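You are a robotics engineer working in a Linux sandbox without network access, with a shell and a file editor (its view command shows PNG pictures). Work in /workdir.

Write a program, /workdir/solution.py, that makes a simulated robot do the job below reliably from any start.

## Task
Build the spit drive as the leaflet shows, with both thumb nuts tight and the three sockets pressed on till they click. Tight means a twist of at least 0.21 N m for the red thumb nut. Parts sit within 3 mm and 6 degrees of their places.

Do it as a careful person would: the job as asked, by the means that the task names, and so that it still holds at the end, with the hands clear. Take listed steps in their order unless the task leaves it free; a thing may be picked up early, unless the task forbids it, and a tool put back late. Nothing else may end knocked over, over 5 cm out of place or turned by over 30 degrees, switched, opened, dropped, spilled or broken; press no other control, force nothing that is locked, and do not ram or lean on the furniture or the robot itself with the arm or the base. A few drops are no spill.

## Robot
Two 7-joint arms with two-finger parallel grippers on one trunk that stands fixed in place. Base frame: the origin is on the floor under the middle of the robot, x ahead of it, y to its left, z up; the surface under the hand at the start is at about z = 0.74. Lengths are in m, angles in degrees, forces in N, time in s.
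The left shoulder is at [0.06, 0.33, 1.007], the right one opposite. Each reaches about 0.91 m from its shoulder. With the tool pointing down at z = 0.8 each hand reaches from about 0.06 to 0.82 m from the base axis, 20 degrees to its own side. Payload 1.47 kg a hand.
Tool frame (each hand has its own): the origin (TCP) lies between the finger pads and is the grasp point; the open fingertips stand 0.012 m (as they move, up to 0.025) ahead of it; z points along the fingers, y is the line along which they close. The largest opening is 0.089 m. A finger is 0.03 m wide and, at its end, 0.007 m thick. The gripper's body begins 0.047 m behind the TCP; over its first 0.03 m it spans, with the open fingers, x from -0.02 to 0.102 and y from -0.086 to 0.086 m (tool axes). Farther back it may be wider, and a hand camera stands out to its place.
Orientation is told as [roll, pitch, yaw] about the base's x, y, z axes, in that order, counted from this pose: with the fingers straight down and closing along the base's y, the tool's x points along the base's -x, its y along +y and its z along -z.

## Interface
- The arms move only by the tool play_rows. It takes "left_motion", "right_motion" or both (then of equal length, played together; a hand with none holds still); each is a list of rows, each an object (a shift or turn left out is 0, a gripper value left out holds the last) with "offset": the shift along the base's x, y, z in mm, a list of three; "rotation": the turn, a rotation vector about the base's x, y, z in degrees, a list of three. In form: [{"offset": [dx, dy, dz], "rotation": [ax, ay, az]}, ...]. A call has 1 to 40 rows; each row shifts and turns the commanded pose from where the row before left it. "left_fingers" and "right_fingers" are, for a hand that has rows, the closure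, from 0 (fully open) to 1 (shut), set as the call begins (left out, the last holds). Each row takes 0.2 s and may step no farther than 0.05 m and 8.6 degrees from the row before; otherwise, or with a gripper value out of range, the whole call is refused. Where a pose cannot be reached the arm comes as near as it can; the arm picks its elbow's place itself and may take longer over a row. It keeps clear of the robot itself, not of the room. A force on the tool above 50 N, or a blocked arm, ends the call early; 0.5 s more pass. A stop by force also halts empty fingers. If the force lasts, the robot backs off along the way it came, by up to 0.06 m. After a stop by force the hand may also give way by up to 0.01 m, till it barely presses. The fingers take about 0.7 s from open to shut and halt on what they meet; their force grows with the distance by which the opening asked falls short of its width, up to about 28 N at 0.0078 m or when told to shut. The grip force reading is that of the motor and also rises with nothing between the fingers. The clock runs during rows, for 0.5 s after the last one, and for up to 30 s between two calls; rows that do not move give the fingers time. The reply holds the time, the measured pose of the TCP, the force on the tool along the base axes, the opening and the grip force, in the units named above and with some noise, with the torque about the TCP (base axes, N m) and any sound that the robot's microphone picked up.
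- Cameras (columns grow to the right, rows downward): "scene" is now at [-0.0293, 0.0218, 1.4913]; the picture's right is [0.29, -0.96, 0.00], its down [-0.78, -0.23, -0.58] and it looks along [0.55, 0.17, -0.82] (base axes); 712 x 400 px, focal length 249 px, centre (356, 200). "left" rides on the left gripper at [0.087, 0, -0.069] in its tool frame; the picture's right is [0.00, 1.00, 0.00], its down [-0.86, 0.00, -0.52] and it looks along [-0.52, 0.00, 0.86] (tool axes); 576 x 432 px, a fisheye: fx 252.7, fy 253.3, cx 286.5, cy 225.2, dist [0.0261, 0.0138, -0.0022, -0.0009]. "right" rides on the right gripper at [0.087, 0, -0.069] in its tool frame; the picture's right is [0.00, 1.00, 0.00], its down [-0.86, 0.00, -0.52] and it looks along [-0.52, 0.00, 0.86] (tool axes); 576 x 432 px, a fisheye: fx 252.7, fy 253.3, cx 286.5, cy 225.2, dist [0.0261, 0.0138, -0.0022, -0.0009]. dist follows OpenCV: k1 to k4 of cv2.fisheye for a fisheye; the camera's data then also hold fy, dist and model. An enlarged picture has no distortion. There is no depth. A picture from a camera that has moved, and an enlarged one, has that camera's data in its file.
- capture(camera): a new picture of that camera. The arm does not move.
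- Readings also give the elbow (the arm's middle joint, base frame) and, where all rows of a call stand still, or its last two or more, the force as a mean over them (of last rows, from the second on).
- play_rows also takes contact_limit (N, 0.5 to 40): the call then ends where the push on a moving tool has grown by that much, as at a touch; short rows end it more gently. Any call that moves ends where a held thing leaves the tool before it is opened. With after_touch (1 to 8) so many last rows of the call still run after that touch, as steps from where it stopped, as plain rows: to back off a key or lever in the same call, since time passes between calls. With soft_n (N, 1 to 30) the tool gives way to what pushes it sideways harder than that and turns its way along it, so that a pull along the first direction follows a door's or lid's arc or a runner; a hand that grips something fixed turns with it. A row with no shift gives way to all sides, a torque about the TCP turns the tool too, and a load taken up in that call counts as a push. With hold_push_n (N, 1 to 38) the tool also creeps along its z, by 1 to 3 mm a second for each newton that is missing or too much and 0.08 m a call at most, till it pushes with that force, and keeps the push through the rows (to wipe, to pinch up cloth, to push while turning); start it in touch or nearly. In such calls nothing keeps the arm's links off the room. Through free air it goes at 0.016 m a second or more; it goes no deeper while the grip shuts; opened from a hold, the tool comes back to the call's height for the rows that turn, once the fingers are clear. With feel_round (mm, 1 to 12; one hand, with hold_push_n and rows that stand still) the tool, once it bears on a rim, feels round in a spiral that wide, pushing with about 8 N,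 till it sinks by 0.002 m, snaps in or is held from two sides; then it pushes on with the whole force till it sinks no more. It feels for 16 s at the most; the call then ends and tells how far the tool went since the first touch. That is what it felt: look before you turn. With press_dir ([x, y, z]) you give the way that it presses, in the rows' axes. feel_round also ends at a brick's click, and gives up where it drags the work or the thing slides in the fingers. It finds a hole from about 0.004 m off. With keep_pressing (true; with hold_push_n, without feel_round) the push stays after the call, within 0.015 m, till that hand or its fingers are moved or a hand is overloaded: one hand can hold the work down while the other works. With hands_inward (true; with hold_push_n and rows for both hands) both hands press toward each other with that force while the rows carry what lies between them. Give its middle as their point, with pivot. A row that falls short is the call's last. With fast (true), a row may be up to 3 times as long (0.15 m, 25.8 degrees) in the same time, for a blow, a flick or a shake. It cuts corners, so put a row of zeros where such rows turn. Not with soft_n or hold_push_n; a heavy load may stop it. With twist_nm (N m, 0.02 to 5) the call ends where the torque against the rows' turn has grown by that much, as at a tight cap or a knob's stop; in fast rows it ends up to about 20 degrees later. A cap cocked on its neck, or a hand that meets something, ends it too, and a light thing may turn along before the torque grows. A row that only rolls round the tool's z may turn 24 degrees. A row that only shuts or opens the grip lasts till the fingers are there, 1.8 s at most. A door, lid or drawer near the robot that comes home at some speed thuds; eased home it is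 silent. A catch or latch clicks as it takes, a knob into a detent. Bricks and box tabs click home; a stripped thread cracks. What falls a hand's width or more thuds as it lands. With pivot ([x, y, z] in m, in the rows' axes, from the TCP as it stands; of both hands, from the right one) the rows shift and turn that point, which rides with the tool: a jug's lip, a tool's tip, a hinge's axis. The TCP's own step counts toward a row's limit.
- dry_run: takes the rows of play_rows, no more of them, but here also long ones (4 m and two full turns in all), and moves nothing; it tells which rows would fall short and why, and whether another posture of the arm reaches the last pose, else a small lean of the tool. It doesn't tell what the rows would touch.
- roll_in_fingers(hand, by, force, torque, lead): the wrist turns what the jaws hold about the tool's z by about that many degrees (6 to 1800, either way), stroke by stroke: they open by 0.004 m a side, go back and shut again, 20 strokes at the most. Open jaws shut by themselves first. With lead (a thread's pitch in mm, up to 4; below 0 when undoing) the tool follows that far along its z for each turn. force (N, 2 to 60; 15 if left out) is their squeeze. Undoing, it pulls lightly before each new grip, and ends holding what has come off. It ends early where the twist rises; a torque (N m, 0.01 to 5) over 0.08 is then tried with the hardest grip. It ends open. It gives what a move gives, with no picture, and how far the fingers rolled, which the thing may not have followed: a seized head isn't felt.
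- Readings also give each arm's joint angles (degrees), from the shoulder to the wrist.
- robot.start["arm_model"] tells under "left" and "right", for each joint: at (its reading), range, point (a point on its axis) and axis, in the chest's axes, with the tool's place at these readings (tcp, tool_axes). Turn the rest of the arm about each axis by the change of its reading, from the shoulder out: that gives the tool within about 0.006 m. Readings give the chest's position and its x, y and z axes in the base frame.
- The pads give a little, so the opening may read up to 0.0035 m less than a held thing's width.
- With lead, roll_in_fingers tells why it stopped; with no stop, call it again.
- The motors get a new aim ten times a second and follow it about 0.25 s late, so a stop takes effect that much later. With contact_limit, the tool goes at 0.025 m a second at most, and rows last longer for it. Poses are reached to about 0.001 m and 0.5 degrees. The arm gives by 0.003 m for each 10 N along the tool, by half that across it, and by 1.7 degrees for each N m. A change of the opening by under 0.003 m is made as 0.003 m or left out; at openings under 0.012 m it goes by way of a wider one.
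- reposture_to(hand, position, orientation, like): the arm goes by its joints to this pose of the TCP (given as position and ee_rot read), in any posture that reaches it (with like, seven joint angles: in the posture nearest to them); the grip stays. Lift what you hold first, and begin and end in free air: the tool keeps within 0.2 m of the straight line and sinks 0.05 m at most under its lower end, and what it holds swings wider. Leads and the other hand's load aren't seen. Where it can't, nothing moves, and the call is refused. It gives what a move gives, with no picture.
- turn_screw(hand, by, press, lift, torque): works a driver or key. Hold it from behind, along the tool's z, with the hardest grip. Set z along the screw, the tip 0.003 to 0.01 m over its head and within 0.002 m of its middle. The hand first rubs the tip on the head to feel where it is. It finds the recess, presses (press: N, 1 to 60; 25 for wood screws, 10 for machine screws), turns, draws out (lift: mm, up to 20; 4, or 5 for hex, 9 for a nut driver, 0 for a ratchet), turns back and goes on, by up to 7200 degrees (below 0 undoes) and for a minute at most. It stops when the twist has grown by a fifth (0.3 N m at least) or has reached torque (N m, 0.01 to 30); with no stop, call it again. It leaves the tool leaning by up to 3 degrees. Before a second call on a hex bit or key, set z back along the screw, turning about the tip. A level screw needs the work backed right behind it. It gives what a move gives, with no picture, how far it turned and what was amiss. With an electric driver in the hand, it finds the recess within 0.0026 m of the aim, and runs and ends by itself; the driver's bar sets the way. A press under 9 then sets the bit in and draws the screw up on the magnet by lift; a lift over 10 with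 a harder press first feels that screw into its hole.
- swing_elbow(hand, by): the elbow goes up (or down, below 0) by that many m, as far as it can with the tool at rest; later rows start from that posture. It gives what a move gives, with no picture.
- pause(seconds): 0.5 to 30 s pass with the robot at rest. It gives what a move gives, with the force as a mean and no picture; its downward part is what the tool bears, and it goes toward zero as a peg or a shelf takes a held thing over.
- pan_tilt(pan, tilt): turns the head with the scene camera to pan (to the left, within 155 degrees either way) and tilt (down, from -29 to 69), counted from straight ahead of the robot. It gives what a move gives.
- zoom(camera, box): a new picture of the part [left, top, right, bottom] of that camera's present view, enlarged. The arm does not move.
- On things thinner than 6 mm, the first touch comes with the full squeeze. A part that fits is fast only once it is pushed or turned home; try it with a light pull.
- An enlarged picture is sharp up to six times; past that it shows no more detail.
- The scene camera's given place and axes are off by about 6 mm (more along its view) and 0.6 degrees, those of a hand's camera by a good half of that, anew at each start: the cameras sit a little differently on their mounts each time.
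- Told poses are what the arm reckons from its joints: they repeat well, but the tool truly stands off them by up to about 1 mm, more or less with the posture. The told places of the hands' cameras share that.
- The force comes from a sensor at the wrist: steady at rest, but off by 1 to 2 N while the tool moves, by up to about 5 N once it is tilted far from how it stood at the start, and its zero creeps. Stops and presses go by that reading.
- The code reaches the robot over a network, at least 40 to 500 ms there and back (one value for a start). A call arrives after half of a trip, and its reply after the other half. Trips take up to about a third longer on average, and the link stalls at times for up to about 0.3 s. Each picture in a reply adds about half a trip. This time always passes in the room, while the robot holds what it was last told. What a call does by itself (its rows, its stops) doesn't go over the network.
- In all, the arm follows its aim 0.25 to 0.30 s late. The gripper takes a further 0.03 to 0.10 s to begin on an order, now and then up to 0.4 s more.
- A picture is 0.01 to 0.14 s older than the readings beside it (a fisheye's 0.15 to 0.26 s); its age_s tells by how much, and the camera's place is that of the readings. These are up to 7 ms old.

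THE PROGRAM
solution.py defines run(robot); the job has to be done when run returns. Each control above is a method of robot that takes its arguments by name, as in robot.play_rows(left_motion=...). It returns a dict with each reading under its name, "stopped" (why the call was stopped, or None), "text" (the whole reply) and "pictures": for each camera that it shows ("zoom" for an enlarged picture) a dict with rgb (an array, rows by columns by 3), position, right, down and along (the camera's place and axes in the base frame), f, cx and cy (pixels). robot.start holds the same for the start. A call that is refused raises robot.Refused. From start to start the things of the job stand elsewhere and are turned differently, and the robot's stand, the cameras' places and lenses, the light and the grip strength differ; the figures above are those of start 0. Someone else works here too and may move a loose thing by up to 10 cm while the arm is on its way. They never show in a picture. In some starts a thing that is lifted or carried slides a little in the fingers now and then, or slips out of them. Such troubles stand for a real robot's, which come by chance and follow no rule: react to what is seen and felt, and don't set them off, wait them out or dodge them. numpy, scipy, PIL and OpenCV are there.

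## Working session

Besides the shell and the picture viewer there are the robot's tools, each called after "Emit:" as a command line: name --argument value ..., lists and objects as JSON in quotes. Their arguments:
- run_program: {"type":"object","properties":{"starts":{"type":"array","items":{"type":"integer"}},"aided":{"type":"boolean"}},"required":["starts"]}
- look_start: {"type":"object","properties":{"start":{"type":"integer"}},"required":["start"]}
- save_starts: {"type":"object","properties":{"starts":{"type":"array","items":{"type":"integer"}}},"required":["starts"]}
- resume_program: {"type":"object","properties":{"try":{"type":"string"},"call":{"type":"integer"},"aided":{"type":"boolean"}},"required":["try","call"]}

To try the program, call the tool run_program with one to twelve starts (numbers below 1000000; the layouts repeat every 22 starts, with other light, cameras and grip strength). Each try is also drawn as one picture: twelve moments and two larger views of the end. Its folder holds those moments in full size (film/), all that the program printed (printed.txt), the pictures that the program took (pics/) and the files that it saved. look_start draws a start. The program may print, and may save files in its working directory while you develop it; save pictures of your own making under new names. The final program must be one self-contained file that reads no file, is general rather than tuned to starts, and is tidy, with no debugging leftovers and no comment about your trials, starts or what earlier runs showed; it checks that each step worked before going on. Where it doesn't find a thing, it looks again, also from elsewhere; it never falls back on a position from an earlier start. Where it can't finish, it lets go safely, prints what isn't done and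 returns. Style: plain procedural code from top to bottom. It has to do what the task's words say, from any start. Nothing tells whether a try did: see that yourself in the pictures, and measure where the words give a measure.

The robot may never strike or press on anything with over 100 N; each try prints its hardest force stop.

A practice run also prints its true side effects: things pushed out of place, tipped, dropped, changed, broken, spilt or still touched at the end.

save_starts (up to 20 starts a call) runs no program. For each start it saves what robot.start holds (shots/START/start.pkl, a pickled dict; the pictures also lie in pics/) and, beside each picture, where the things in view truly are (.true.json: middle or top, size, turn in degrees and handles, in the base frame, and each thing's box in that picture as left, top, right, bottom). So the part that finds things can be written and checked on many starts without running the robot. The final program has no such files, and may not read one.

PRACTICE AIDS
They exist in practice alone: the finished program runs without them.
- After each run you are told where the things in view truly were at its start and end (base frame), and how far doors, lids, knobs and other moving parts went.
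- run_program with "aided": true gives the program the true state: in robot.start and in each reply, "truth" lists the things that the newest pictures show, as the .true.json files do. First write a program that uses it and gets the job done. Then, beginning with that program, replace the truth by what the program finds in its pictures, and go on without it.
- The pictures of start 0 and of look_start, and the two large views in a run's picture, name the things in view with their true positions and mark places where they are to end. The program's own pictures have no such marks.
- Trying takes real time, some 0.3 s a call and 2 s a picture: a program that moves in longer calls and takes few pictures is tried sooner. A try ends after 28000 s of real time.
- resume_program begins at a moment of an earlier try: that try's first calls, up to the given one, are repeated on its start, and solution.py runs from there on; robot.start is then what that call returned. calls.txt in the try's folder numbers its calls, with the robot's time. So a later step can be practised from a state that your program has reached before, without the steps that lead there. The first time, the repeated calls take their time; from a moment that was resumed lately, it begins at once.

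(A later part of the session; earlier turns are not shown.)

```bash
cd /workdir; ls dev; wc -l dev/p*.py; cat dev/p1_head.py dev/p2_move.py
```

```text
build.sh
core.py
core_v1.py
dbg.py
debug.py
e1.py
e2.py
e3.py
e4.py
e5.py
e6.py
e7.py
e8.py
e9.py
grid.py
lg.py
lg.sh
lib0.py
off.sh
old_p5.py
p1_head.py
p2_move.py
p3_cam.py
p4_wire.py
p5_room.py
p6_find.py
p7_work.py
parts_tmp.py
show.py
vis0.py
x1.npy
x_nut.py
  130 dev/p1_head.py
   75 dev/p2_move.py
   46 dev/p3_cam.py
  179 dev/p4_wire.py
  192 dev/p5_room.py
  187 dev/p6_find.py
  413 dev/p7_work.py
    2 dev/parts_tmp.py
 1224 total
"""Build the spit drive: gears, sleeves, bearing bar, thumb nuts and sockets, in the leaflet's order.

Lengths are in m and angles in degrees. A tool pose is [x, y, z, head, tilt]: head is the bearing
of the camera's side of the gripper, tilt the lean of the fingers from straight down toward head.
"""
from types import SimpleNamespace

import cv2
import numpy as np
from scipy.optimize import least_squares
from scipy.spatial import Delaunay
from scipy.spatial.transform import Rotation

MM = 0.001
UP = np.array([0.0, 0.0, 1.0])
HANDS = ("left", "right")
SIDE = {"left": 1, "right": -1}

TABLE = 0.74
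DECK = TABLE + 0.050                    # top of the base
PITCH = 0.0566                          # from pin to pin
STUD = 0.178                            # from the middle pin to a stud
POSTS = np.array([-STUD, -2 * PITCH, -PITCH, 0, PITCH, 2 * PITCH, STUD])
POST_TOPS = DECK + MM * np.array([50, 20, 20, 20, 20, 20, 50])
BASE_HALF = (0.199, 0.049)
BAR_HALF = (0.195, 0.020)
REST = TABLE + 0.014                    # top of the bar's rest
LEAFLET_HALF, LEAFLET_HEIGHT, LEAFLET_LEAN, LEAFLET_FOOT = 0.21, 0.265, 0.152, 0.193


def kind_of(posts, seat, period, width, floor, *tiers):
    """Sizes in mm: the foot's height over the deck when home, the width that is gripped, how low over
    the foot the fingertips go, and the shape as (radius, top) tiers. The yaw repeats every period."""
    return SimpleNamespace(posts=posts, seat=DECK + seat * MM, period=period, width=width * MM, floor=floor * MM,
                           tiers=np.array(tiers) * MM, radius=tiers[0][0] * MM, height=tiers[-1][1] * MM)


KINDS = {  # in the leaflet's order
    "brass gear": kind_of((1, 3, 5), 0, 18, 20, 13, (38, 10), (10, 35), (6, 46)),
    "white gear": kind_of((2, 4), 0, 30, 20, 12.5, (24, 10), (10, 24)),
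    "sleeve": kind_of((0, 6), 0, 0, 19, 6, (9.5, 26)),
    "bar": kind_of((3,), 26, 180, 40, -4.5, (20, 8)),
    "thumb nut": kind_of((0, 6), 34, 0, 30, 5, (15, 19)),
    "socket": kind_of((1, 3, 5), 35, 90, 27, 8, (13.5, 32)),
}

FULL_OPEN = 0.0889
PLAY = 0.010                            # how much wider than a part the fingers open
TOUCH = 5                               # N; a push that ends a careful move
FULL_STRETCH = 0.632                    # from the shoulder to the wrist
WRIST_RANGE = 155                       # of the head, either way from outward
TILTS = (0, 4, 8, 13, 18, 24, 30, 36, 42, -4, -8, -13)
GRIPS = [(tilt, shift) for tilt in TILTS for shift in (0, 0.007, -0.007)]   # the pads may stand ahead or behind
HOVER = DECK + 0.120                    # from here a carried part clears all that is on the base
PARKED = {hand: np.array([0.25, SIDE[hand] * 0.56, 1.05, SIDE[hand] * 20, 0]) for hand in HANDS}
PARKED_JOINTS = [-21, -39, -21, 134, -13, 83, -16]

MAP_CELL, MAP_CORNER, MAP_SHAPE = 0.002, np.array([0.0, -0.9]), (650, 900)
SPOTTED = {"brass gear": 0.17, "white gear": 0.5, "thumb nut": 0.55, "socket": 0.62, "sleeve": 0.5}  # least quality
SURE = {"brass gear": 0.3, "white gear": 0.5, "thumb nut": 0.55, "socket": 0.55, "sleeve": 0.5, "bar": 0.5}
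STANDS_OFF = {"thumb nut": 0.0073, "socket": 0.0094}   # over their seats, till they are screwed or pressed on
TIGHT = 0.35                            # N m; well over the 0.21 that is asked
LEAD = 0.00125
SEARCH_PLACES = [(ahead, side * aside, turn) for turn in (0, 70) for side in (1, -1)
                 for ahead, aside in ((0.1, 0.12), (0.1, 0.42), (-0.16, 0.42), (-0.16, 0.12))]


class Trouble(Exception):
    """A step did not work."""


# ---------------------------------------------------------------- geometry

def bearing(v):
    return np.degrees(np.arctan2(v[1], v[0]))


def toward(angle):
    return np.array([np.cos(np.radians(angle)), np.sin(np.radians(angle))])


def distance(a, b):
    """Between two points, seen from above."""
    return np.hypot(a[0] - b[0], a[1] - b[1])


def wrap(angle, period=360.0):
    return (angle + period / 2) % period - period / 2


def turn_z(angle):
    c, s = toward(angle)
    return np.array([[c, -s, 0], [s, c, 0], [0, 0, 1]])


def turn_y(angle):
    c, s = toward(angle)
    return np.array([[c, 0, s], [0, 1, 0], [-s, 0, c]])


def tool_axes(head, tilt):
    c, s = toward(tilt)
    return turn_z(head) @ np.array([[c, 0, s], [0, -1, 0], [s, 0, -c]])


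def tip_depth(opening):
    """How far the fingertips stand ahead of the TCP."""
    return MM * np.interp(opening / MM, [0, 22, 34, 44, 67, 89], [25.4, 25.2, 24.6, 23.6, 19.4, 12.1])


def wrist_distance(job, hand, positions, pointings):
    """How far the wrist is from the shoulder with the TCP at these positions, pointing these ways."""
    ways = positions - 0.247 * pointings - job.shoulder[hand]
    along = np.sum(ways * pointings, axis=-1)
    return np.hypot(along, np.sqrt(np.sum(ways * ways, axis=-1) - along ** 2) - 0.076)


def stretch(job, hand, pose):
    return wrist_distance(job, hand, pose[:3], tool_axes(*pose[3:])[:, 2])


def outward(job, hand, point):
    """The bearing from a shoulder to a point: with this head the last joint is in mid range."""
    return bearing(np.asarray(point[:2]) - job.shoulder[hand][:2])


def post_top(job, index):
    return np.r_[job.base[:2] + POSTS[index] * toward(job.base[2]), POST_TOPS[index]]


# ---------------------------------------------------------------- moving

def call(job, control, **arguments):
    """Use a control of the robot and keep its readings."""
    reply = getattr(job.robot, control)(**arguments)
    job.reading.update({key: value for key, value in reply.items() if key != "pictures"})
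    return reply


def measured_axes(job, hand):
    turn = Rotation.from_euler("xyz", job.reading[hand + "_ee_rot"], degrees=True)
    return turn.as_matrix() @ np.diag([-1.0, 1.0, -1.0])


def pose_of(job, hand):
    """The measured tool pose, with the head counted as far round as the wrist is turned."""
    position = np.array(job.reading[hand + "_position"])
    axes = measured_axes(job, hand)
    rough = outward(job, hand, position) + SIDE[hand] * job.reading[hand + "_joint angles"][6]
    head = rough + wrap(bearing(axes[:, 1]) + 90 - rough)
    return np.r_[position, head, np.degrees(np.arcsin(axes[2, 0]))]


def opening_of(job, hand):
    return job.reading[hand + "_opening"]


def poses_between(start, goal, step, turn):
    change = goal - start
    count = max(np.linalg.norm(change[:3]) / step, np.linalg.norm(change[3:]) / turn, 1)
    count = int(np.ceil(count))
    return [start + change * k / count for k in range(1, count + 1)]


def closure(opening):
    return float(np.clip(1 - opening / FULL_OPEN, 0, 1))


def move(job, hand, *goals, step=0.04, turn=8.0, rest=0, opening=None, **options):
    """Go through the goals in straight lines; returns why the arm stopped early, or None."""
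    if opening is not None:
        options[hand + "_fingers"] = closure(opening)
    pose, axes = pose_of(job, hand), measured_axes(job, hand)
    rows = []
    for goal in goals:
        for ahead in poses_between(pose, np.asarray(goal, float), step, turn):
            axes_ahead = tool_axes(*ahead[3:])
            rotation = Rotation.from_matrix(axes_ahead @ axes.T).as_rotvec(degrees=True)
            rows.append({"offset": ((ahead[:3] - pose[:3]) / MM).tolist(), "rotation": rotation.tolist()})
            pose, axes = ahead, axes_ahead
    rows += [{}] * rest
    for first in range(0, len(rows), 40):
        reply = call(job, "play_rows", **{hand + "_motion": rows[first:first + 40]}, **options)
        if reply["stopped"]:
            return reply["stopped"]
    return None


def set_fingers(job, hand, opening):
    """Drive the fingers to an opening; 0 grips with full force."""
    call(job, "play_rows", **{hand + "_motion": [{}], hand + "_fingers": closure(opening)})


def settle(job, hand, goal):
    """Take out what the arm is still off a pose."""
    for _ in range(3):
        miss = abs(pose_of(job, hand) - goal)
        if miss[:2].max() > 0.4 * MM or miss[3:].max() > 0.25:
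            move(job, hand, goal, contact_limit=TOUCH)


def raised(pose, height):
    return pose + np.r_[height * UP, 0, 0]
```

```bash
cd /workdir; cat dev/p3_cam.py dev/p4_wire.py dev/p5_room.py
```

```text
# ---------------------------------------------------------------- pictures

def camera_axes(picture):
    return np.column_stack([picture["right"], picture["down"], picture["along"]])


def corrected(picture, error):
    """A picture with its camera's mounting error (shift and turn, in camera axes) taken out."""
    axes = camera_axes(picture)
    return SimpleNamespace(rgb=picture["rgb"], f=picture["f"], centre=np.array([picture["cx"], picture["cy"]]),
                           position=picture["position"] + axes @ error[:3],
                           axes=axes @ Rotation.from_rotvec(error[3:]).as_matrix(), raw=picture, edges={})


def project(view, points):
    seen = (points - view.position) @ view.axes
    return view.centre + view.f * seen[..., :2] / np.maximum(seen[..., 2:], 1e-3)


def in_picture(view, points, border):
    pixels = project(view, points)
    return np.all((pixels > border) & (pixels < np.array(view.rgb.shape[1::-1]) - 1 - border), axis=-1)


def look(job, camera, point, radius):
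    """An enlarged picture of what lies within the radius of a point."""
    lens = job.lens[camera]
    if camera == "scene":
        position, axes = lens["position"], camera_axes(lens)
    else:
        tool = measured_axes(job, camera)
        position = pose_of(job, camera)[:3] + tool @ job.mount[camera][0]
        axes = tool @ job.mount[camera][1]
    ray = (np.asarray(point) - position) @ axes
    off_axis = np.arctan2(np.hypot(*ray[:2]), ray[2])
    spread = np.arctan2(radius, np.linalg.norm(ray))
    if camera == "scene":
        off_axis, spread = np.tan(off_axis), np.tan(spread)
    middle = np.array([lens["cx"], lens["cy"]]) + lens["f"] * off_axis * toward(bearing(ray))
    size = np.array(lens["rgb"].shape[1::-1]) - 1
    half = np.clip(lens["f"] * spread * (np.array([1, 0.56]) if camera == "scene" else np.ones(2)), 25, size / 2)
    middle = np.clip(middle, half, size - half)
    reply = call(job, "zoom", camera=camera, box=np.r_[middle - half, middle + half].round().tolist())
    return corrected(reply["pictures"]["zoom"], job.camera_error[camera])


# ---------------------------------------------------------------- outlines
# An outline is an array of edge points about a thing's foot: place, direction, and whether the
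# point goes round with the thing's yaw.

def edge_points(places, directions, spins):
    return np.column_stack([np.asarray(places) * MM, directions, np.full(len(places), float(spins))])


def ring(radius, z, facing=None, count=None):
    """A level circle (sizes in mm), or only its half that faces the given bearing."""
    count = count or int(16 + 2 * radius)
    if facing is None:
        angles = np.linspace(0, 360, count, endpoint=False)
    else:
        angles = facing + np.linspace(-75, 75, count // 2)
    c, s = toward(angles)
    return edge_points(np.c_[radius * c, radius * s, z + 0 * c], np.c_[-s, c, 0 * c], False)


def spokes(radius, z, count):
    """What a rim of teeth looks like whatever its yaw."""
    c, s = toward(np.linspace(0, 360, count, endpoint=False))
    return edge_points(np.c_[radius * c, radius * s, z + 0 * c], np.c_[c, s, 0 * c], False)


def lines(corners, spacing, spins=True):
    pieces = []
    for a, b in zip(np.array(corners[:-1], float), np.array(corners[1:], float)):
        count = max(1, round(np.linalg.norm(b - a) / spacing))
        places = a + np.outer((np.arange(count) + 0.5) / count, b - a)
        pieces.append(edge_points(places, np.tile((b - a) / np.linalg.norm(b - a), (count, 1)), spins))
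    return np.vstack(pieces)


def rectangle(x, y, z, spacing):
    return lines([[a * x / MM, b * y / MM, z] for a, b in ((-1, -1), (1, -1), (1, 1), (-1, 1), (-1, -1))], spacing)


def flanks(radius, low, high, facing):
    """The two sides of an upright cylinder as seen from a bearing."""
    feet = [radius * toward(facing + side) for side in (-87, 87)]
    return np.vstack([lines([[*foot, low], [*foot, high]], 2.5, False) for foot in feet])


def placed(outline, yaw, shift=(0, 0, 0)):
    result = outline.copy()
    spins = outline[:, 6] > 0
    for columns in (slice(0, 3), slice(3, 6)):
        result[spins, columns] = outline[spins, columns] @ turn_z(yaw).T
    result[:, :3] += shift
    return result


def teeth(count, profile):
    """The top edges of a gear's teeth, from the (radius, half width) pairs along one flank."""
    root = profile[0][0]
    tooth = [lines([[r, side * w, 10] for r, w in profile], 3) for side in (-1, 1)]
    tooth.append(placed(lines([[root, -1, 10], [root, 1, 10]], 3), 180 / count))
    return np.vstack([placed(np.vstack(tooth), 360 * k / count) for k in range(count)])


def outline_of(kind, facing):
    """The edges of a thing that show from the bearing `facing`."""
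    if kind == "brass gear":
        pieces = [teeth(20, [(30.3, 2.4), (33, 2.3), (35.6, 1.6), (38, 0.7)]), ring(4.9, 46), ring(5.9, 45, facing),
                  ring(10, 33.5, facing), flanks(10, 14, 32, facing)]
    elif kind == "white gear":
        pieces = [teeth(12, [(16.2, 2.6), (19, 2.5), (21.6, 1.8), (24, 0.7)]), ring(4.3, 23.3), ring(5, 24),
                  ring(9.8, 23.6), ring(10, 10, facing)]
    elif kind == "sleeve":
        pieces = [ring(4.4, 25.3), ring(5.1, 26), ring(9.5, 25.3), ring(9.5, 0, facing), flanks(9.5, 2, 24, facing)]
    elif kind == "thumb nut":
        pieces = [ring(4.2, 18.4), ring(4.8, 19), ring(14.5, 19), ring(14.7, 7, facing)]
    elif kind == "socket":
        square = lines([[7.2, 0, 32], [0, 7.2, 32], [-7.2, 0, 32], [0, -7.2, 32], [7.2, 0, 32]], 1.2)
        pieces = [square, ring(13.5, 32), ring(13.5, 0, facing), flanks(13.5, 2, 30, facing)]
    elif kind == "pin":
        pieces = [ring(2.8, 0), ring(4, -1.2, facing), flanks(4, -12, -2, facing)]
    elif kind == "stud":
        pieces = [ring(3, 0), ring(4, -1, facing), flanks(4, -12, -2, facing)]
    elif kind == "bar":
        holes = [placed(ring(radius, 8), 0, (place, 0, 0))
                 for place, radius in zip(POSTS[[0, 1, 3, 5, 6]], (5.2, 10.9, 10.9, 10.9, 5.2))]
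        pieces = holes + [rectangle(*BAR_HALF, 8, 6)]
    elif kind == "base":
        pieces = [placed(outline_of("stud" if abs(place) == STUD else "pin", facing - 90), 0, (place, 0, top - DECK))
                  for place, top in zip(POSTS, POST_TOPS)] + [rectangle(*BASE_HALF, 0, 14)]
    else:
        corners = [[side * LEAFLET_HALF, -up * LEAFLET_LEAN, up * LEAFLET_HEIGHT]
                   for side, up in ((-1, 0), (1, 0), (1, 1), (-1, 1), (-1, 0))]
        pieces = [lines(np.array(corners) / MM + 2 * UP, 20)]
    outline = np.vstack(pieces)
    if kind in ("bar", "base"):
        outline[:, 6] = 1
    return outline


# ---------------------------------------------------------------- matching outlines

def edge_field(view, blur, power):
    """Each pixel's edge direction as a doubled angle; power 1 leaves the contrast out."""
    blur = round(max(blur, 0.8) * 2) / 2
    if (blur, power) not in view.edges:
        image = cv2.GaussianBlur(np.sqrt(view.rgb.astype(np.float32) + 8), (0, 0), blur)
        gx, gy = cv2.Sobel(image, cv2.CV_32F, 1, 0), cv2.Sobel(image, cv2.CV_32F, 0, 1)
        energy = (gx * gx + gy * gy).sum(2)
        scale = (energy + 4 * np.median(energy) + 0.02 / blur ** 2) ** -power
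        view.edges[blur, power] = np.dstack([(gx * gx - gy * gy).sum(2) * scale, 2 * (gx * gy).sum(2) * scale])
    return view.edges[blur, power]


def edge_scores(view, outline, shifts, blur, power=1.0):
    """How well the picture's edges follow the outline at each of the shifts (blur in m)."""
    distance = np.linalg.norm(shifts.mean(0) + outline[:, :3].mean(0) - view.position)
    field = edge_field(view, blur * view.f / distance, power).astype(np.float32)
    points = ((outline[:, :3] - view.position) @ view.axes).astype(np.float32)
    along = (outline[:, 3:6] @ view.axes).astype(np.float32)
    cx, cy, f = np.float32([*view.centre, view.f])
    scores = []
    for batch in np.array_split((shifts @ view.axes).astype(np.float32), len(shifts) // 4000 + 1):
        depth = np.maximum(batch[:, 2:] + points[:, 2], 0.001)
        x, y = (batch[:, :1] + points[:, 0]) / depth, (batch[:, 1:2] + points[:, 1]) / depth
        dx, dy = along[:, 0] - x * along[:, 2], along[:, 1] - y * along[:, 2]
        edge = cv2.remap(field, cx + f * x, cy + f * y, cv2.INTER_LINEAR)
        agreement = edge[..., 0] * (dy * dy - dx * dx) - edge[..., 1] * 2 * dx * dy
        scores.append((agreement / (dx * dx + dy * dy + 1e-9)).mean(1))
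    return np.concatenate(scores)


def grid_of(*axes):
    return np.stack(np.meshgrid(*axes, indexing="ij"), -1).reshape(-1, len(axes))


def fit(view, outline, start, span, step, finest=0.1 * MM):
    """Fit [x, y, z, yaw, lean] within start +- span, from a grid of that step down to a fine one.

    The lean is about the y axis. Returns the pose and its quality, from 0 (no such edges) to 1.
    """
    def posed(yaw, lean):
        result, axes = placed(outline, yaw), turn_y(lean)
        return np.c_[(result[:, :3] - middle) @ axes.T + middle, result[:, 3:6] @ axes.T]

    middle = UP * outline[:, 2].mean()
    best, span = np.array(start, float), np.array(span, float)
    reach = np.linalg.norm(outline[:, :3] - middle, axis=1).max()
    while True:
        steps = np.r_[[step] * 3, [np.degrees(1.5 * step / reach)] * 2]
        ranges = [b + s * np.arange(-n, n + 1) for b, s, n in zip(best, steps, np.ceil(span / steps - 1e-6))]
        shifts, turns = grid_of(*ranges[:3]), grid_of(*ranges[3:])
        scores = np.array([edge_scores(view, posed(*turn), shifts, 0.5 * step, 0.8) for turn in turns])
        i, j = np.unravel_index(scores.argmax(), scores.shape)
        best = np.r_[shifts[j], turns[i]]
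        if step <= finest:
            break
        span, step = np.where(span > 0, steps, 0), step / 2
    edges = posed(*best[3:])
    shown = in_picture(view, edges[:, :3] + best[:3], 0).mean()
    quality = edge_scores(view, edges, best[None, :3], 0.25 * MM)[0] / max(shown, 0.4)
    return np.r_[best[:3] + middle - turn_y(best[4]) @ middle, best[3:]], quality


def fit_upright(view, kind, foot, reach, step=1.2 * MM):
    """Fit a thing that stands upright near a known place."""
    outline = outline_of(kind, bearing(view.position - foot))
    return fit(view, outline, [*foot, 0, 0], [reach, reach, 0, KINDS[kind].period / 2 if kind in KINDS else 0, 0], step)


def fit_held(view, kind, foot, yaw, head, span):
    """Fit a part between the fingers, in axes that are turned to the head: it can only lean about y."""
    frame = turn_z(head)
    turned = SimpleNamespace(**{**vars(view), "position": view.position @ frame, "axes": frame.T @ view.axes})
    outline = placed(outline_of(kind, 0), yaw - head)
    if "gear" in kind:
        ahead, aside = outline[:, 0], abs(outline[:, 1])
        outline = outline[(outline[:, 6] == 0) | (ahead > 0.003 + 0.4 * (KINDS[kind].radius - aside))]
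    pose, quality = fit(turned, outline, [*foot @ frame, 0, 0], span, (1.5 if kind == "bar" else 0.9) * MM)
    return frame @ pose[:3], pose[3] + yaw, pose[4], quality


# ---------------------------------------------------------------- room for the gripper

def box(pose, xs, ys):
    corners = np.array([[xs[0], ys[0]], [xs[1], ys[0]], [xs[1], ys[1]], [xs[0], ys[1]]])
    return pose[:2] + corners @ turn_z(pose[2])[:2, :2].T


def disc(centre, radius):
    return centre[:2] + radius * toward(np.arange(0, 360, 15)).T


def height_map(job, parts, apart=(9, 9)):
    """How high the fixtures and these parts stand, without the round things at the point `apart`."""
    def around(half):
        return -half, half

    blocks = [(DECK, box(job.base, *map(around, BASE_HALF))),
              (TABLE + 0.007, box(job.base, around(BASE_HALF[0] + 0.021), around(0.012)))]
    blocks.append((REST, box(job.rest, around(0.146), around(0.007))))
    blocks += [(REST + 0.004, box(job.rest, end + np.array(around(0.007)), around(0.035))) for end in around(0.146)]
    blocks += [(TABLE + (up + 0.04) * LEAFLET_HEIGHT,
                box(job.leaflet, around(LEAFLET_HALF), (-LEAFLET_FOOT, -up * LEAFLET_LEAN)))
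               for up in np.linspace(0, 1, 26)]
    rounds = [(post_top(job, post), 0.004, 0) for post in range(len(POSTS))]
    for part in parts:
        if part.kind == "bar":
            blocks.append((part.foot[2] + 0.008, box(np.r_[part.foot[:2], part.yaw], *map(around, BAR_HALF))))
        else:
            rounds += [(part.foot, radius, top) for radius, top in KINDS[part.kind].tiers]
    blocks += [(foot[2] + top, disc(foot, radius)) for foot, radius, top in rounds if distance(foot, apart) > 0.004]
    heights = np.full(MAP_SHAPE, TABLE, np.float32)
    for top, corners in sorted(blocks, key=lambda block: block[0]):
        cells = ((corners - MAP_CORNER) / MAP_CELL)[:, ::-1]
        cv2.fillConvexPoly(heights, (16 * cells).round().astype(np.int32), float(top), shift=4)
    return heights


def widened(heights, margin):
    size = 2 * round(margin / MAP_CELL) + 1
    return cv2.dilate(heights, cv2.getStructuringElement(cv2.MORPH_ELLIPSE, (size, size)))


def height_at(heights, points):
    cells = np.clip(((points[..., :2] - MAP_CORNER) / MAP_CELL).round().astype(int), 0, np.array(MAP_SHAPE) - 1)
    return heights[cells[..., 0], cells[..., 1]]


def gripper_points(opening):
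    """Points on the gripper's skin, in the tool frame."""
    half, tip = opening / 2 / MM, tip_depth(opening) / MM
    finger = [(0, tip - 41), (0, tip), (7, tip), (7, tip - 8), (14, tip - 12), (16, tip - 41), (48, -46), (48, -75)]
    points = [lines([[x, side * (half + y), z] for y, z in finger], 5)[:, :3]
              for side in (-1, 1) for x in (-16, -8, 0, 8, 16)]
    for sizes in (((-22, 22, 6), (-52, 52, 12), (-47, -100, 3)), ((22, 105, 10), (-18, 18, 5), (-62, -100, 2)),
                  ((-57, -22, 5), (-30, 30, 7), (-84, -123, 2)), ((-60, 60, 4), (-60, 60, 4), (-150, -300, 4))):
        points.append(MM * grid_of(*(np.linspace(*size) for size in sizes)))
    return np.vstack(points)


def gap_under(heights, points, pose):
    """How far the tool's points could sink from that pose before one touches."""
    points = pose[:3] + points @ tool_axes(*pose[3:]).T
    return (points[:, 2] - height_at(heights, points)).min()


def hovering(pose):
    return np.r_[pose[:2], HOVER, pose[3:]]


def vantage(job, hand, point, z, turn=0.0, tilt=0.0):
    """A pose over a point, or as near it as the arm reaches, with the head turned from outward."""
    out = outward(job, hand, point)
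    pose = np.r_[point[:2], z, out + turn, tilt]
    while stretch(job, hand, pose) > FULL_STRETCH - 0.005:
        pose[:2] -= 0.005 * toward(out)
    return pose


def travel(job, hand, goal, **options):
    """Bring a hand from one pose in free air to another, round the leaflet; the other hand makes way."""
    if job.busy not in (None, hand):
        park(job)
    job.busy = hand
    start = pose_of(job, hand)
    points = gripper_points(max(opening_of(job, hand), options.get("opening", 0)))
    if job.held:
        points = np.vstack([points, job.held.points])
    routes = [[goal]] + [[np.r_[pose[0] - back, pose[1], max(pose[2], z), pose[3:]] for pose in (start, goal)] + [goal]
                         for back, z in ((0.04, HOVER), (0.1, HOVER), (0.18, HOVER), (0.28, HOVER), (0.15, 1.08))]
    heights = height_map(job, job.parts)
    for margin in (0.02, 0.008, 0.002):
        wide = widened(heights, margin)
        for route in routes:
            poses = [pose for a, b in zip([start] + route, route) for pose in poses_between(a, b, 0.015, 6)]
            if all(gap_under(wide, points, pose) > 0.004 and stretch(job, hand, pose) < FULL_STRETCH + 0.004
                   for pose in poses):
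                stopped = move(job, hand, *route, **options)
                if stopped:
                    raise Trouble(f"the {hand} hand was stopped on its way: {stopped}")
                return
    raise Trouble("there is no free way for the hand")


def park(job):
    if job.busy:
        travel(job, job.busy, PARKED[job.busy])
        job.busy = None


# ---------------------------------------------------------------- choosing grips

def grip_pose(kind, foot, head, tilt=0, shift=0):
    """The tool pose that holds an upright part, with the fingertips as low as that kind allows."""
    cosine, sine = toward(tilt)
    height = KINDS[kind].floor + tip_depth(KINDS[kind].width) * cosine + 0.016 * abs(sine)
    return np.r_[foot[:2] + shift * toward(head), foot[2] + height, head, tilt]


def station_costs(job, part, foot, heads, turn):
    """For each hand, grip and head, how awkward it is to hold the part at a place; inf where it can't be."""
    heights = height_map(job, [other for other in job.parts if other is not part], foot)
    maps = [(cost, widened(heights, margin)) for margin, cost in ((0.002, 70), (0.004, 25), (0.008, 10), (0.012, 0))]
    points = gripper_points(KINDS[part.kind].width + PLAY)
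    turns = np.array([turn_z(head).T for head in heads])
    costs = np.full((len(HANDS), len(GRIPS), len(heads)), np.inf)
    for g, (tilt, shift) in enumerate(GRIPS):
        pose = grip_pose(part.kind, np.zeros(3), 0, tilt, shift)
        if tilt * shift > 0 and abs(tilt) > 18:
            continue
        axes = tool_axes(0, tilt)
        skin = foot + (pose[:3] + points @ axes.T) @ turns
        tight = np.full(len(heads), np.inf)
        for cost, wide in maps:
            tight[(skin[..., 2] - height_at(wide, skin)).min(1) > MM] = cost
        for index, hand in enumerate(HANDS):
            wrist = wrap(heads - outward(job, hand, foot))
            reach = wrist_distance(job, hand, np.r_[foot[:2], HOVER] + shift * turns[:, 0], axes[:, 2] @ turns)
            cost = (tight + 0.06 * abs(wrist - turn) + 0.3 * np.maximum(abs(wrist) - 120, 0) + 200 * np.maximum(reach - 0.6, 0)
                    + 0.5 * abs(tilt) + 6 * (shift != 0))
            costs[index, g] = np.where((abs(wrist) <= WRIST_RANGE) & (reach <= FULL_STRETCH), cost, np.inf)
    return costs


def plan_move(job, part, goal, goal_yaw, turn, hands=HANDS):
    """The least awkward way for one hand to take a part to a goal; `turn` is the head it likes best."""
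    period = KINDS[part.kind].period or 6
    steps = np.arange(0, 360, 6)
    heads = part.yaw + steps, part.yaw + wrap(goal_yaw - part.yaw, period) + steps
    taking, putting = (station_costs(job, part, foot, options, turn) for foot, options in zip((part.foot, goal), heads))
    if part.kind == "bar":
        taking[..., steps % 180 > 0] = np.inf
    best = SimpleNamespace(cost=np.inf)
    for hand in hands:
        index = HANDS.index(hand)
        outs = outward(job, hand, part.foot), outward(job, hand, goal)
        first, last = (out + wrap(options - out) for out, options in zip(outs, heads))
        costs = taking[index][:, :, None] + putting[index][:, None, :] + 0.03 * abs(last - first[:, None])
        costs += 0.03 * abs(first - pose_of(job, hand)[3])[:, None] + 4 * (hand != job.busy)
        costs[:, (steps - steps[:, None]) % period > 0] = np.inf
        g, i, j = np.unravel_index(costs.argmin(), costs.shape)
        if costs[g, i, j] < best.cost:
            best = SimpleNamespace(cost=costs[g, i, j], hand=hand, goal=goal, yaw=goal_yaw,
                                   take=grip_pose(part.kind, part.foot, first[i], *GRIPS[g]),
                                   put=grip_pose(part.kind, goal, last[j], *GRIPS[g]))
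    return best


def free_places(job, part):
    """Places on the table with room round them, amid the things that are known to stand on it."""
    known = np.vstack([job.ground, box(job.base, *[(-half, half) for half in BASE_HALF]), job.leaflet[:2], job.rest[:2]])
    places = grid_of(np.arange(0.2, 0.9, 0.02), np.arange(-0.7, 0.7, 0.02), [TABLE])
    wide = widened(height_map(job, [other for other in job.parts if other is not part]), KINDS[part.kind].radius + 0.025)
    return places[(Delaunay(known).find_simplex(places[:, :2]) >= 0) & (height_at(wide, places) < TABLE + MM)]


def plan_relay(job, part, goal, goal_yaw, turn):
    """The first of two moves that take a part to a goal by way of the table."""
    places = free_places(job, part)
    farther = np.max([np.linalg.norm(places[:, :2] - job.shoulder[hand][:2], axis=1) for hand in HANDS], axis=0)
    best, tried = SimpleNamespace(cost=np.inf), [part.foot]
    others = [other for other in job.parts if other is not part]
    for place in places[np.argsort(farther)]:
        if len(tried) > 6 or min(distance(place, other) for other in tried) < 0.07:
            continue
        tried.append(place)
        first = plan_move(job, part, place, part.yaw, turn)
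        later = SimpleNamespace(**{**vars(job), "parts": others})
        first.cost += plan_move(later, SimpleNamespace(kind=part.kind, foot=place, yaw=part.yaw), goal, goal_yaw, turn).cost
        best = min(best, first, key=lambda plan: plan.cost)
    return best
```

```bash
cd /workdir; cat dev/p6_find.py
```

```text
# ---------------------------------------------------------------- finding things

def colour_at(view, points):
    columns, rows = np.clip(project(view, points).round().astype(int), 0, np.array(view.rgb.shape[1::-1]) - 1).T
    return np.median(view.rgb[rows, columns], axis=0) + 1


def has_colour(view, kind, foot):
    """Whether the top face there, against the table round it, has that kind's colour."""
    radius, top = KINDS[kind].tiers[0] / MM
    face = colour_at(view, ring((0.58 if "gear" in kind else 0.76) * radius, top)[:, :3] + foot)
    red, green, blue = face / colour_at(view, ring(radius + 20, 0)[:, :3] + foot)
    if kind == "brass gear":
        return blue < 0.85 * green and green > 0.65 * red and face[2] < 0.8 * face[0]
    if kind == "thumb nut":
        return green < 0.75 * red and blue > 0.7 * green
    dark = green < 0.72 or face[1] < 0.55 * np.median(view.rgb[::8, ::8, 1])
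    return 0.8 < blue / red < 1.35 and face[2] < 1.25 * face[0] and dark == (kind == "socket")


def rough_outline(kind):
    """The edges of a thing that look the same from all sides and at any yaw."""
    return np.vstack({"brass gear": [ring(35, 8, count=40)],
                      "white gear": [spokes(20.5, 10, 24), ring(9.8, 24, count=12), ring(4.7, 24, count=12)],
                      "thumb nut": [ring(14.7, 17, count=24), ring(4.5, 19, count=12)],
                      "socket": [ring(13.5, 30, count=24), ring(13.5, 2, count=12)],
                      "sleeve": [ring(9.5, 25, count=18), ring(4.7, 26, count=18)]}[kind])


def in_sight(view, heights, feet, height):
    """Whether things of that height could stand at the feet with their tops in the picture."""
    tops = feet + height * UP
    rays = tops[:, None] + (np.linspace(0, 0.9, 120) ** 2)[:, None] * (view.position - tops)[:, None]
    blocked = (rays[..., 2] < height_at(heights, rays)).any(1) | (height_at(heights, feet) > feet[:, 2] + MM)
    return in_picture(view, tops, 10) & ~blocked


def spot(job, view, fixed):
    """The loose parts that a picture shows standing on the table."""
    xs, ys = job.base[0] + np.arange(-0.4, 0.4, 2 * MM), job.base[1] + np.arange(-0.66, 0.66, 2 * MM)
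    places = grid_of(xs, ys, [TABLE])
    shown = in_picture(view, places + 0.015 * UP, 10)
    found = []
    for kind, least in SPOTTED.items():
        if not free_posts(job, kind) or not shown.any():
            continue
        scores = np.zeros(len(places), np.float32)
        scores[shown] = edge_scores(view, rough_outline(kind), places[shown], (3.5 if kind == "brass gear" else 1.2) * MM)
        highest = cv2.dilate(scores.reshape(len(xs), len(ys)), np.ones((15, 15))).ravel()
        peaks = np.flatnonzero((scores == highest) & (scores > 0.3))
        peaks = places[peaks[np.argsort(-scores[peaks])][:60]]
        for place in peaks[in_sight(view, fixed, peaks, KINDS[kind].tiers[0, 1])][:10]:
            if any(distance(place, other.foot) < KINDS[other.kind].radius + 6 * MM for other in found):
                continue
            pose, quality = fit_upright(view, kind, place, 5 * MM)
            if quality > least and has_colour(view, kind, pose[:3]):
                found.append(SimpleNamespace(kind=kind, foot=pose[:3], yaw=pose[3], quality=quality, post=None))
    return found


def loose(job, kind):
    return [part for part in job.parts if part.kind == kind and part.post is None]


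def free_posts(job, kind):
    taken = [part.post for part in job.parts if part.kind == kind]
    return [post for post in KINDS[kind].posts if post not in taken]


def notice(job, view):
    """Bring the list of loose parts up to date with a picture."""
    fixed = widened(height_map(job, [part for part in job.parts if part.post is not None or part.kind == "bar"]), 4 * MM)
    found = spot(job, view, fixed)
    for kind in SPOTTED:
        known = loose(job, kind)
        for part in known:
            if in_sight(view, fixed, part.foot[None], KINDS[kind].height)[0]:
                part.quality *= 0.6
        for new in (part for part in found if part.kind == kind):
            old = next((part for part in known if distance(part.foot, new.foot) < 0.018), None)
            if old:
                vars(old).update(vars(new))
            else:
                job.parts.append(new)
        wanted = len(free_posts(job, kind)) - bool(job.held and job.held.part.kind == kind)
        for part in sorted(loose(job, kind), key=lambda part: -part.quality)[wanted:]:
            forget(job, part)
    job.ground += [part.foot[:2] for part in found if part.quality > 0.7]


def forget(job, part):
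    job.parts = [other for other in job.parts if other is not part]


def scan(job, hand, ahead, aside, turn=0.0):
    """Look down at the table from over a place that is given from the base."""
    point = np.r_[job.base[:2] + (ahead, aside), TABLE]
    pose = vantage(job, hand, point, 1.03, turn - outward(job, hand, point) / 2, 22)
    travel(job, hand, pose, opening=FULL_OPEN, rest=2)
    notice(job, look(job, hand, np.r_[pose[:2] + 0.08 * toward(pose[3]), TABLE], 0.3))


def scene_view(job, point, radius):
    """Turn the head to a point and enlarge what lies round it."""
    ray = np.asarray(point) - job.lens["scene"]["position"]
    call(job, "pan_tilt", pan=float(bearing(ray)), tilt=float(min(np.degrees(np.arctan2(-ray[2], np.hypot(*ray[:2]))), 68)))
    job.lens["scene"] = call(job, "capture", camera="scene")["pictures"]["scene"]
    return look(job, "scene", point, radius)


def search(job, kind):
    """Look for missing parts from ever other places, with the head and then with the hands."""
    def complete():
        return len(loose(job, kind)) >= len(free_posts(job, kind))

    if not complete():
        park(job)
    for aside in (0, 0.35, -0.35):
        if not complete():
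            notice(job, scene_view(job, np.r_[job.base[:2] + (-0.04, aside), TABLE], 0.33))
    for ahead, aside, turn in SEARCH_PLACES:
        if not complete():
            scan(job, "left" if job.base[1] + aside > 0 else "right", ahead, aside, turn)


def find_fixture(job, kind, z, least, guesses):
    """Find the base, the leaflet or the bar with the head camera; returns x, y and yaw."""
    for x, y, radius in guesses:
        view = scene_view(job, [x, y, z + 0.1 * (kind == "leaflet")], radius)
        span = [0.45 * radius, 0.55 * radius, 0, 8 if kind == "base" else 32, 0]
        pose, quality = fit(view, outline_of(kind, 180), [x, y, z, 90, 0], span, (3 if kind == "base" else 6) * MM, 0.5 * MM)
        if quality > least:
            return pose[[0, 1, 3]]
    raise Trouble(f"the {kind} is not to be seen")


def find_bar(job):
    x, y = job.base[:2]
    pose = find_fixture(job, "bar", REST, 0.55, [(x - 0.14, y, 0.4), (x - 0.1, y + 0.25, 0.4), (x - 0.1, y - 0.25, 0.4)])
    job.rest = pose
    job.parts.append(SimpleNamespace(kind="bar", foot=np.r_[pose[:2], REST], yaw=pose[2], quality=1.0, post=None))


def find_fixtures(job):
    job.base = find_fixture(job, "base", DECK, 0.36, [(0.57, 0.05, 0.42), (0.57, 0.25, 0.36), (0.57, -0.15, 0.36),
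                                                      (0.7, 0.05, 0.36), (0.42, 0.05, 0.36)])
    x, y = job.base[:2]
    job.leaflet = find_fixture(job, "leaflet", TABLE, 0.6, [(x + 0.22, y, 0.5), (x + 0.22, y + 0.25, 0.5),
                                                            (x + 0.22, y - 0.25, 0.5)])
    find_bar(job)


def sight_posts(job, view, reach):
    """The posts that a picture shows, each with the pixel of its top."""
    sightings = []
    for post in range(len(POSTS)):
        top = post_top(job, post)
        if in_picture(view, top, 30):
            pose, quality = fit_upright(view, "stud" if post in KINDS["sleeve"].posts else "pin", top, reach, step=0.7 * MM)
            if quality > 0.55:
                sightings.append((view.raw, post, project(view, pose[:3])))
    return sightings


def calibrate(job, hand):
    """See the posts from several sides: that tells both how the hand's camera sits and where the base is."""
    def misses(values):
        trial = SimpleNamespace(base=values[6:])
        pixels = [project(corrected(picture, values[:6]), post_top(trial, post)) - pixel for picture, post, pixel in sightings]
        return np.r_[np.ravel(pixels), 0.5 * values[:3] / 0.003, 0.5 * values[3:6] / 0.006]

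    sightings = []
    for count, (turn, z) in enumerate(((-115, 0.96), (-40, 0.885), (40, 0.96), (115, 0.885),
                                       (75, 0.92), (0, 0.92), (-75, 0.92)), 1):
        target = post_top(job, 3 + SIDE[hand] * (1 + count % 2))
        travel(job, hand, vantage(job, hand, target, z, turn * SIDE[hand]), opening=FULL_OPEN, rest=2)
        sightings += sight_posts(job, look(job, hand, target, 0.11), 0.02)
        if count < 4 or len(sightings) < 10:
            continue
        solved = least_squares(misses, np.r_[np.zeros(6), job.base], loss="soft_l1", x_scale=[MM] * 8 + [0.2])
        solved = least_squares(misses, solved.x, loss="cauchy", x_scale=[MM] * 8 + [0.2])
        if np.mean(np.linalg.norm(solved.fun[:-6].reshape(-1, 2), axis=1) < 2) > 0.75:
            job.camera_error[hand] = solved.x[:6]
            return solved.x[6:]
    raise Trouble(f"the {hand} camera does not make out the base's pins")
```

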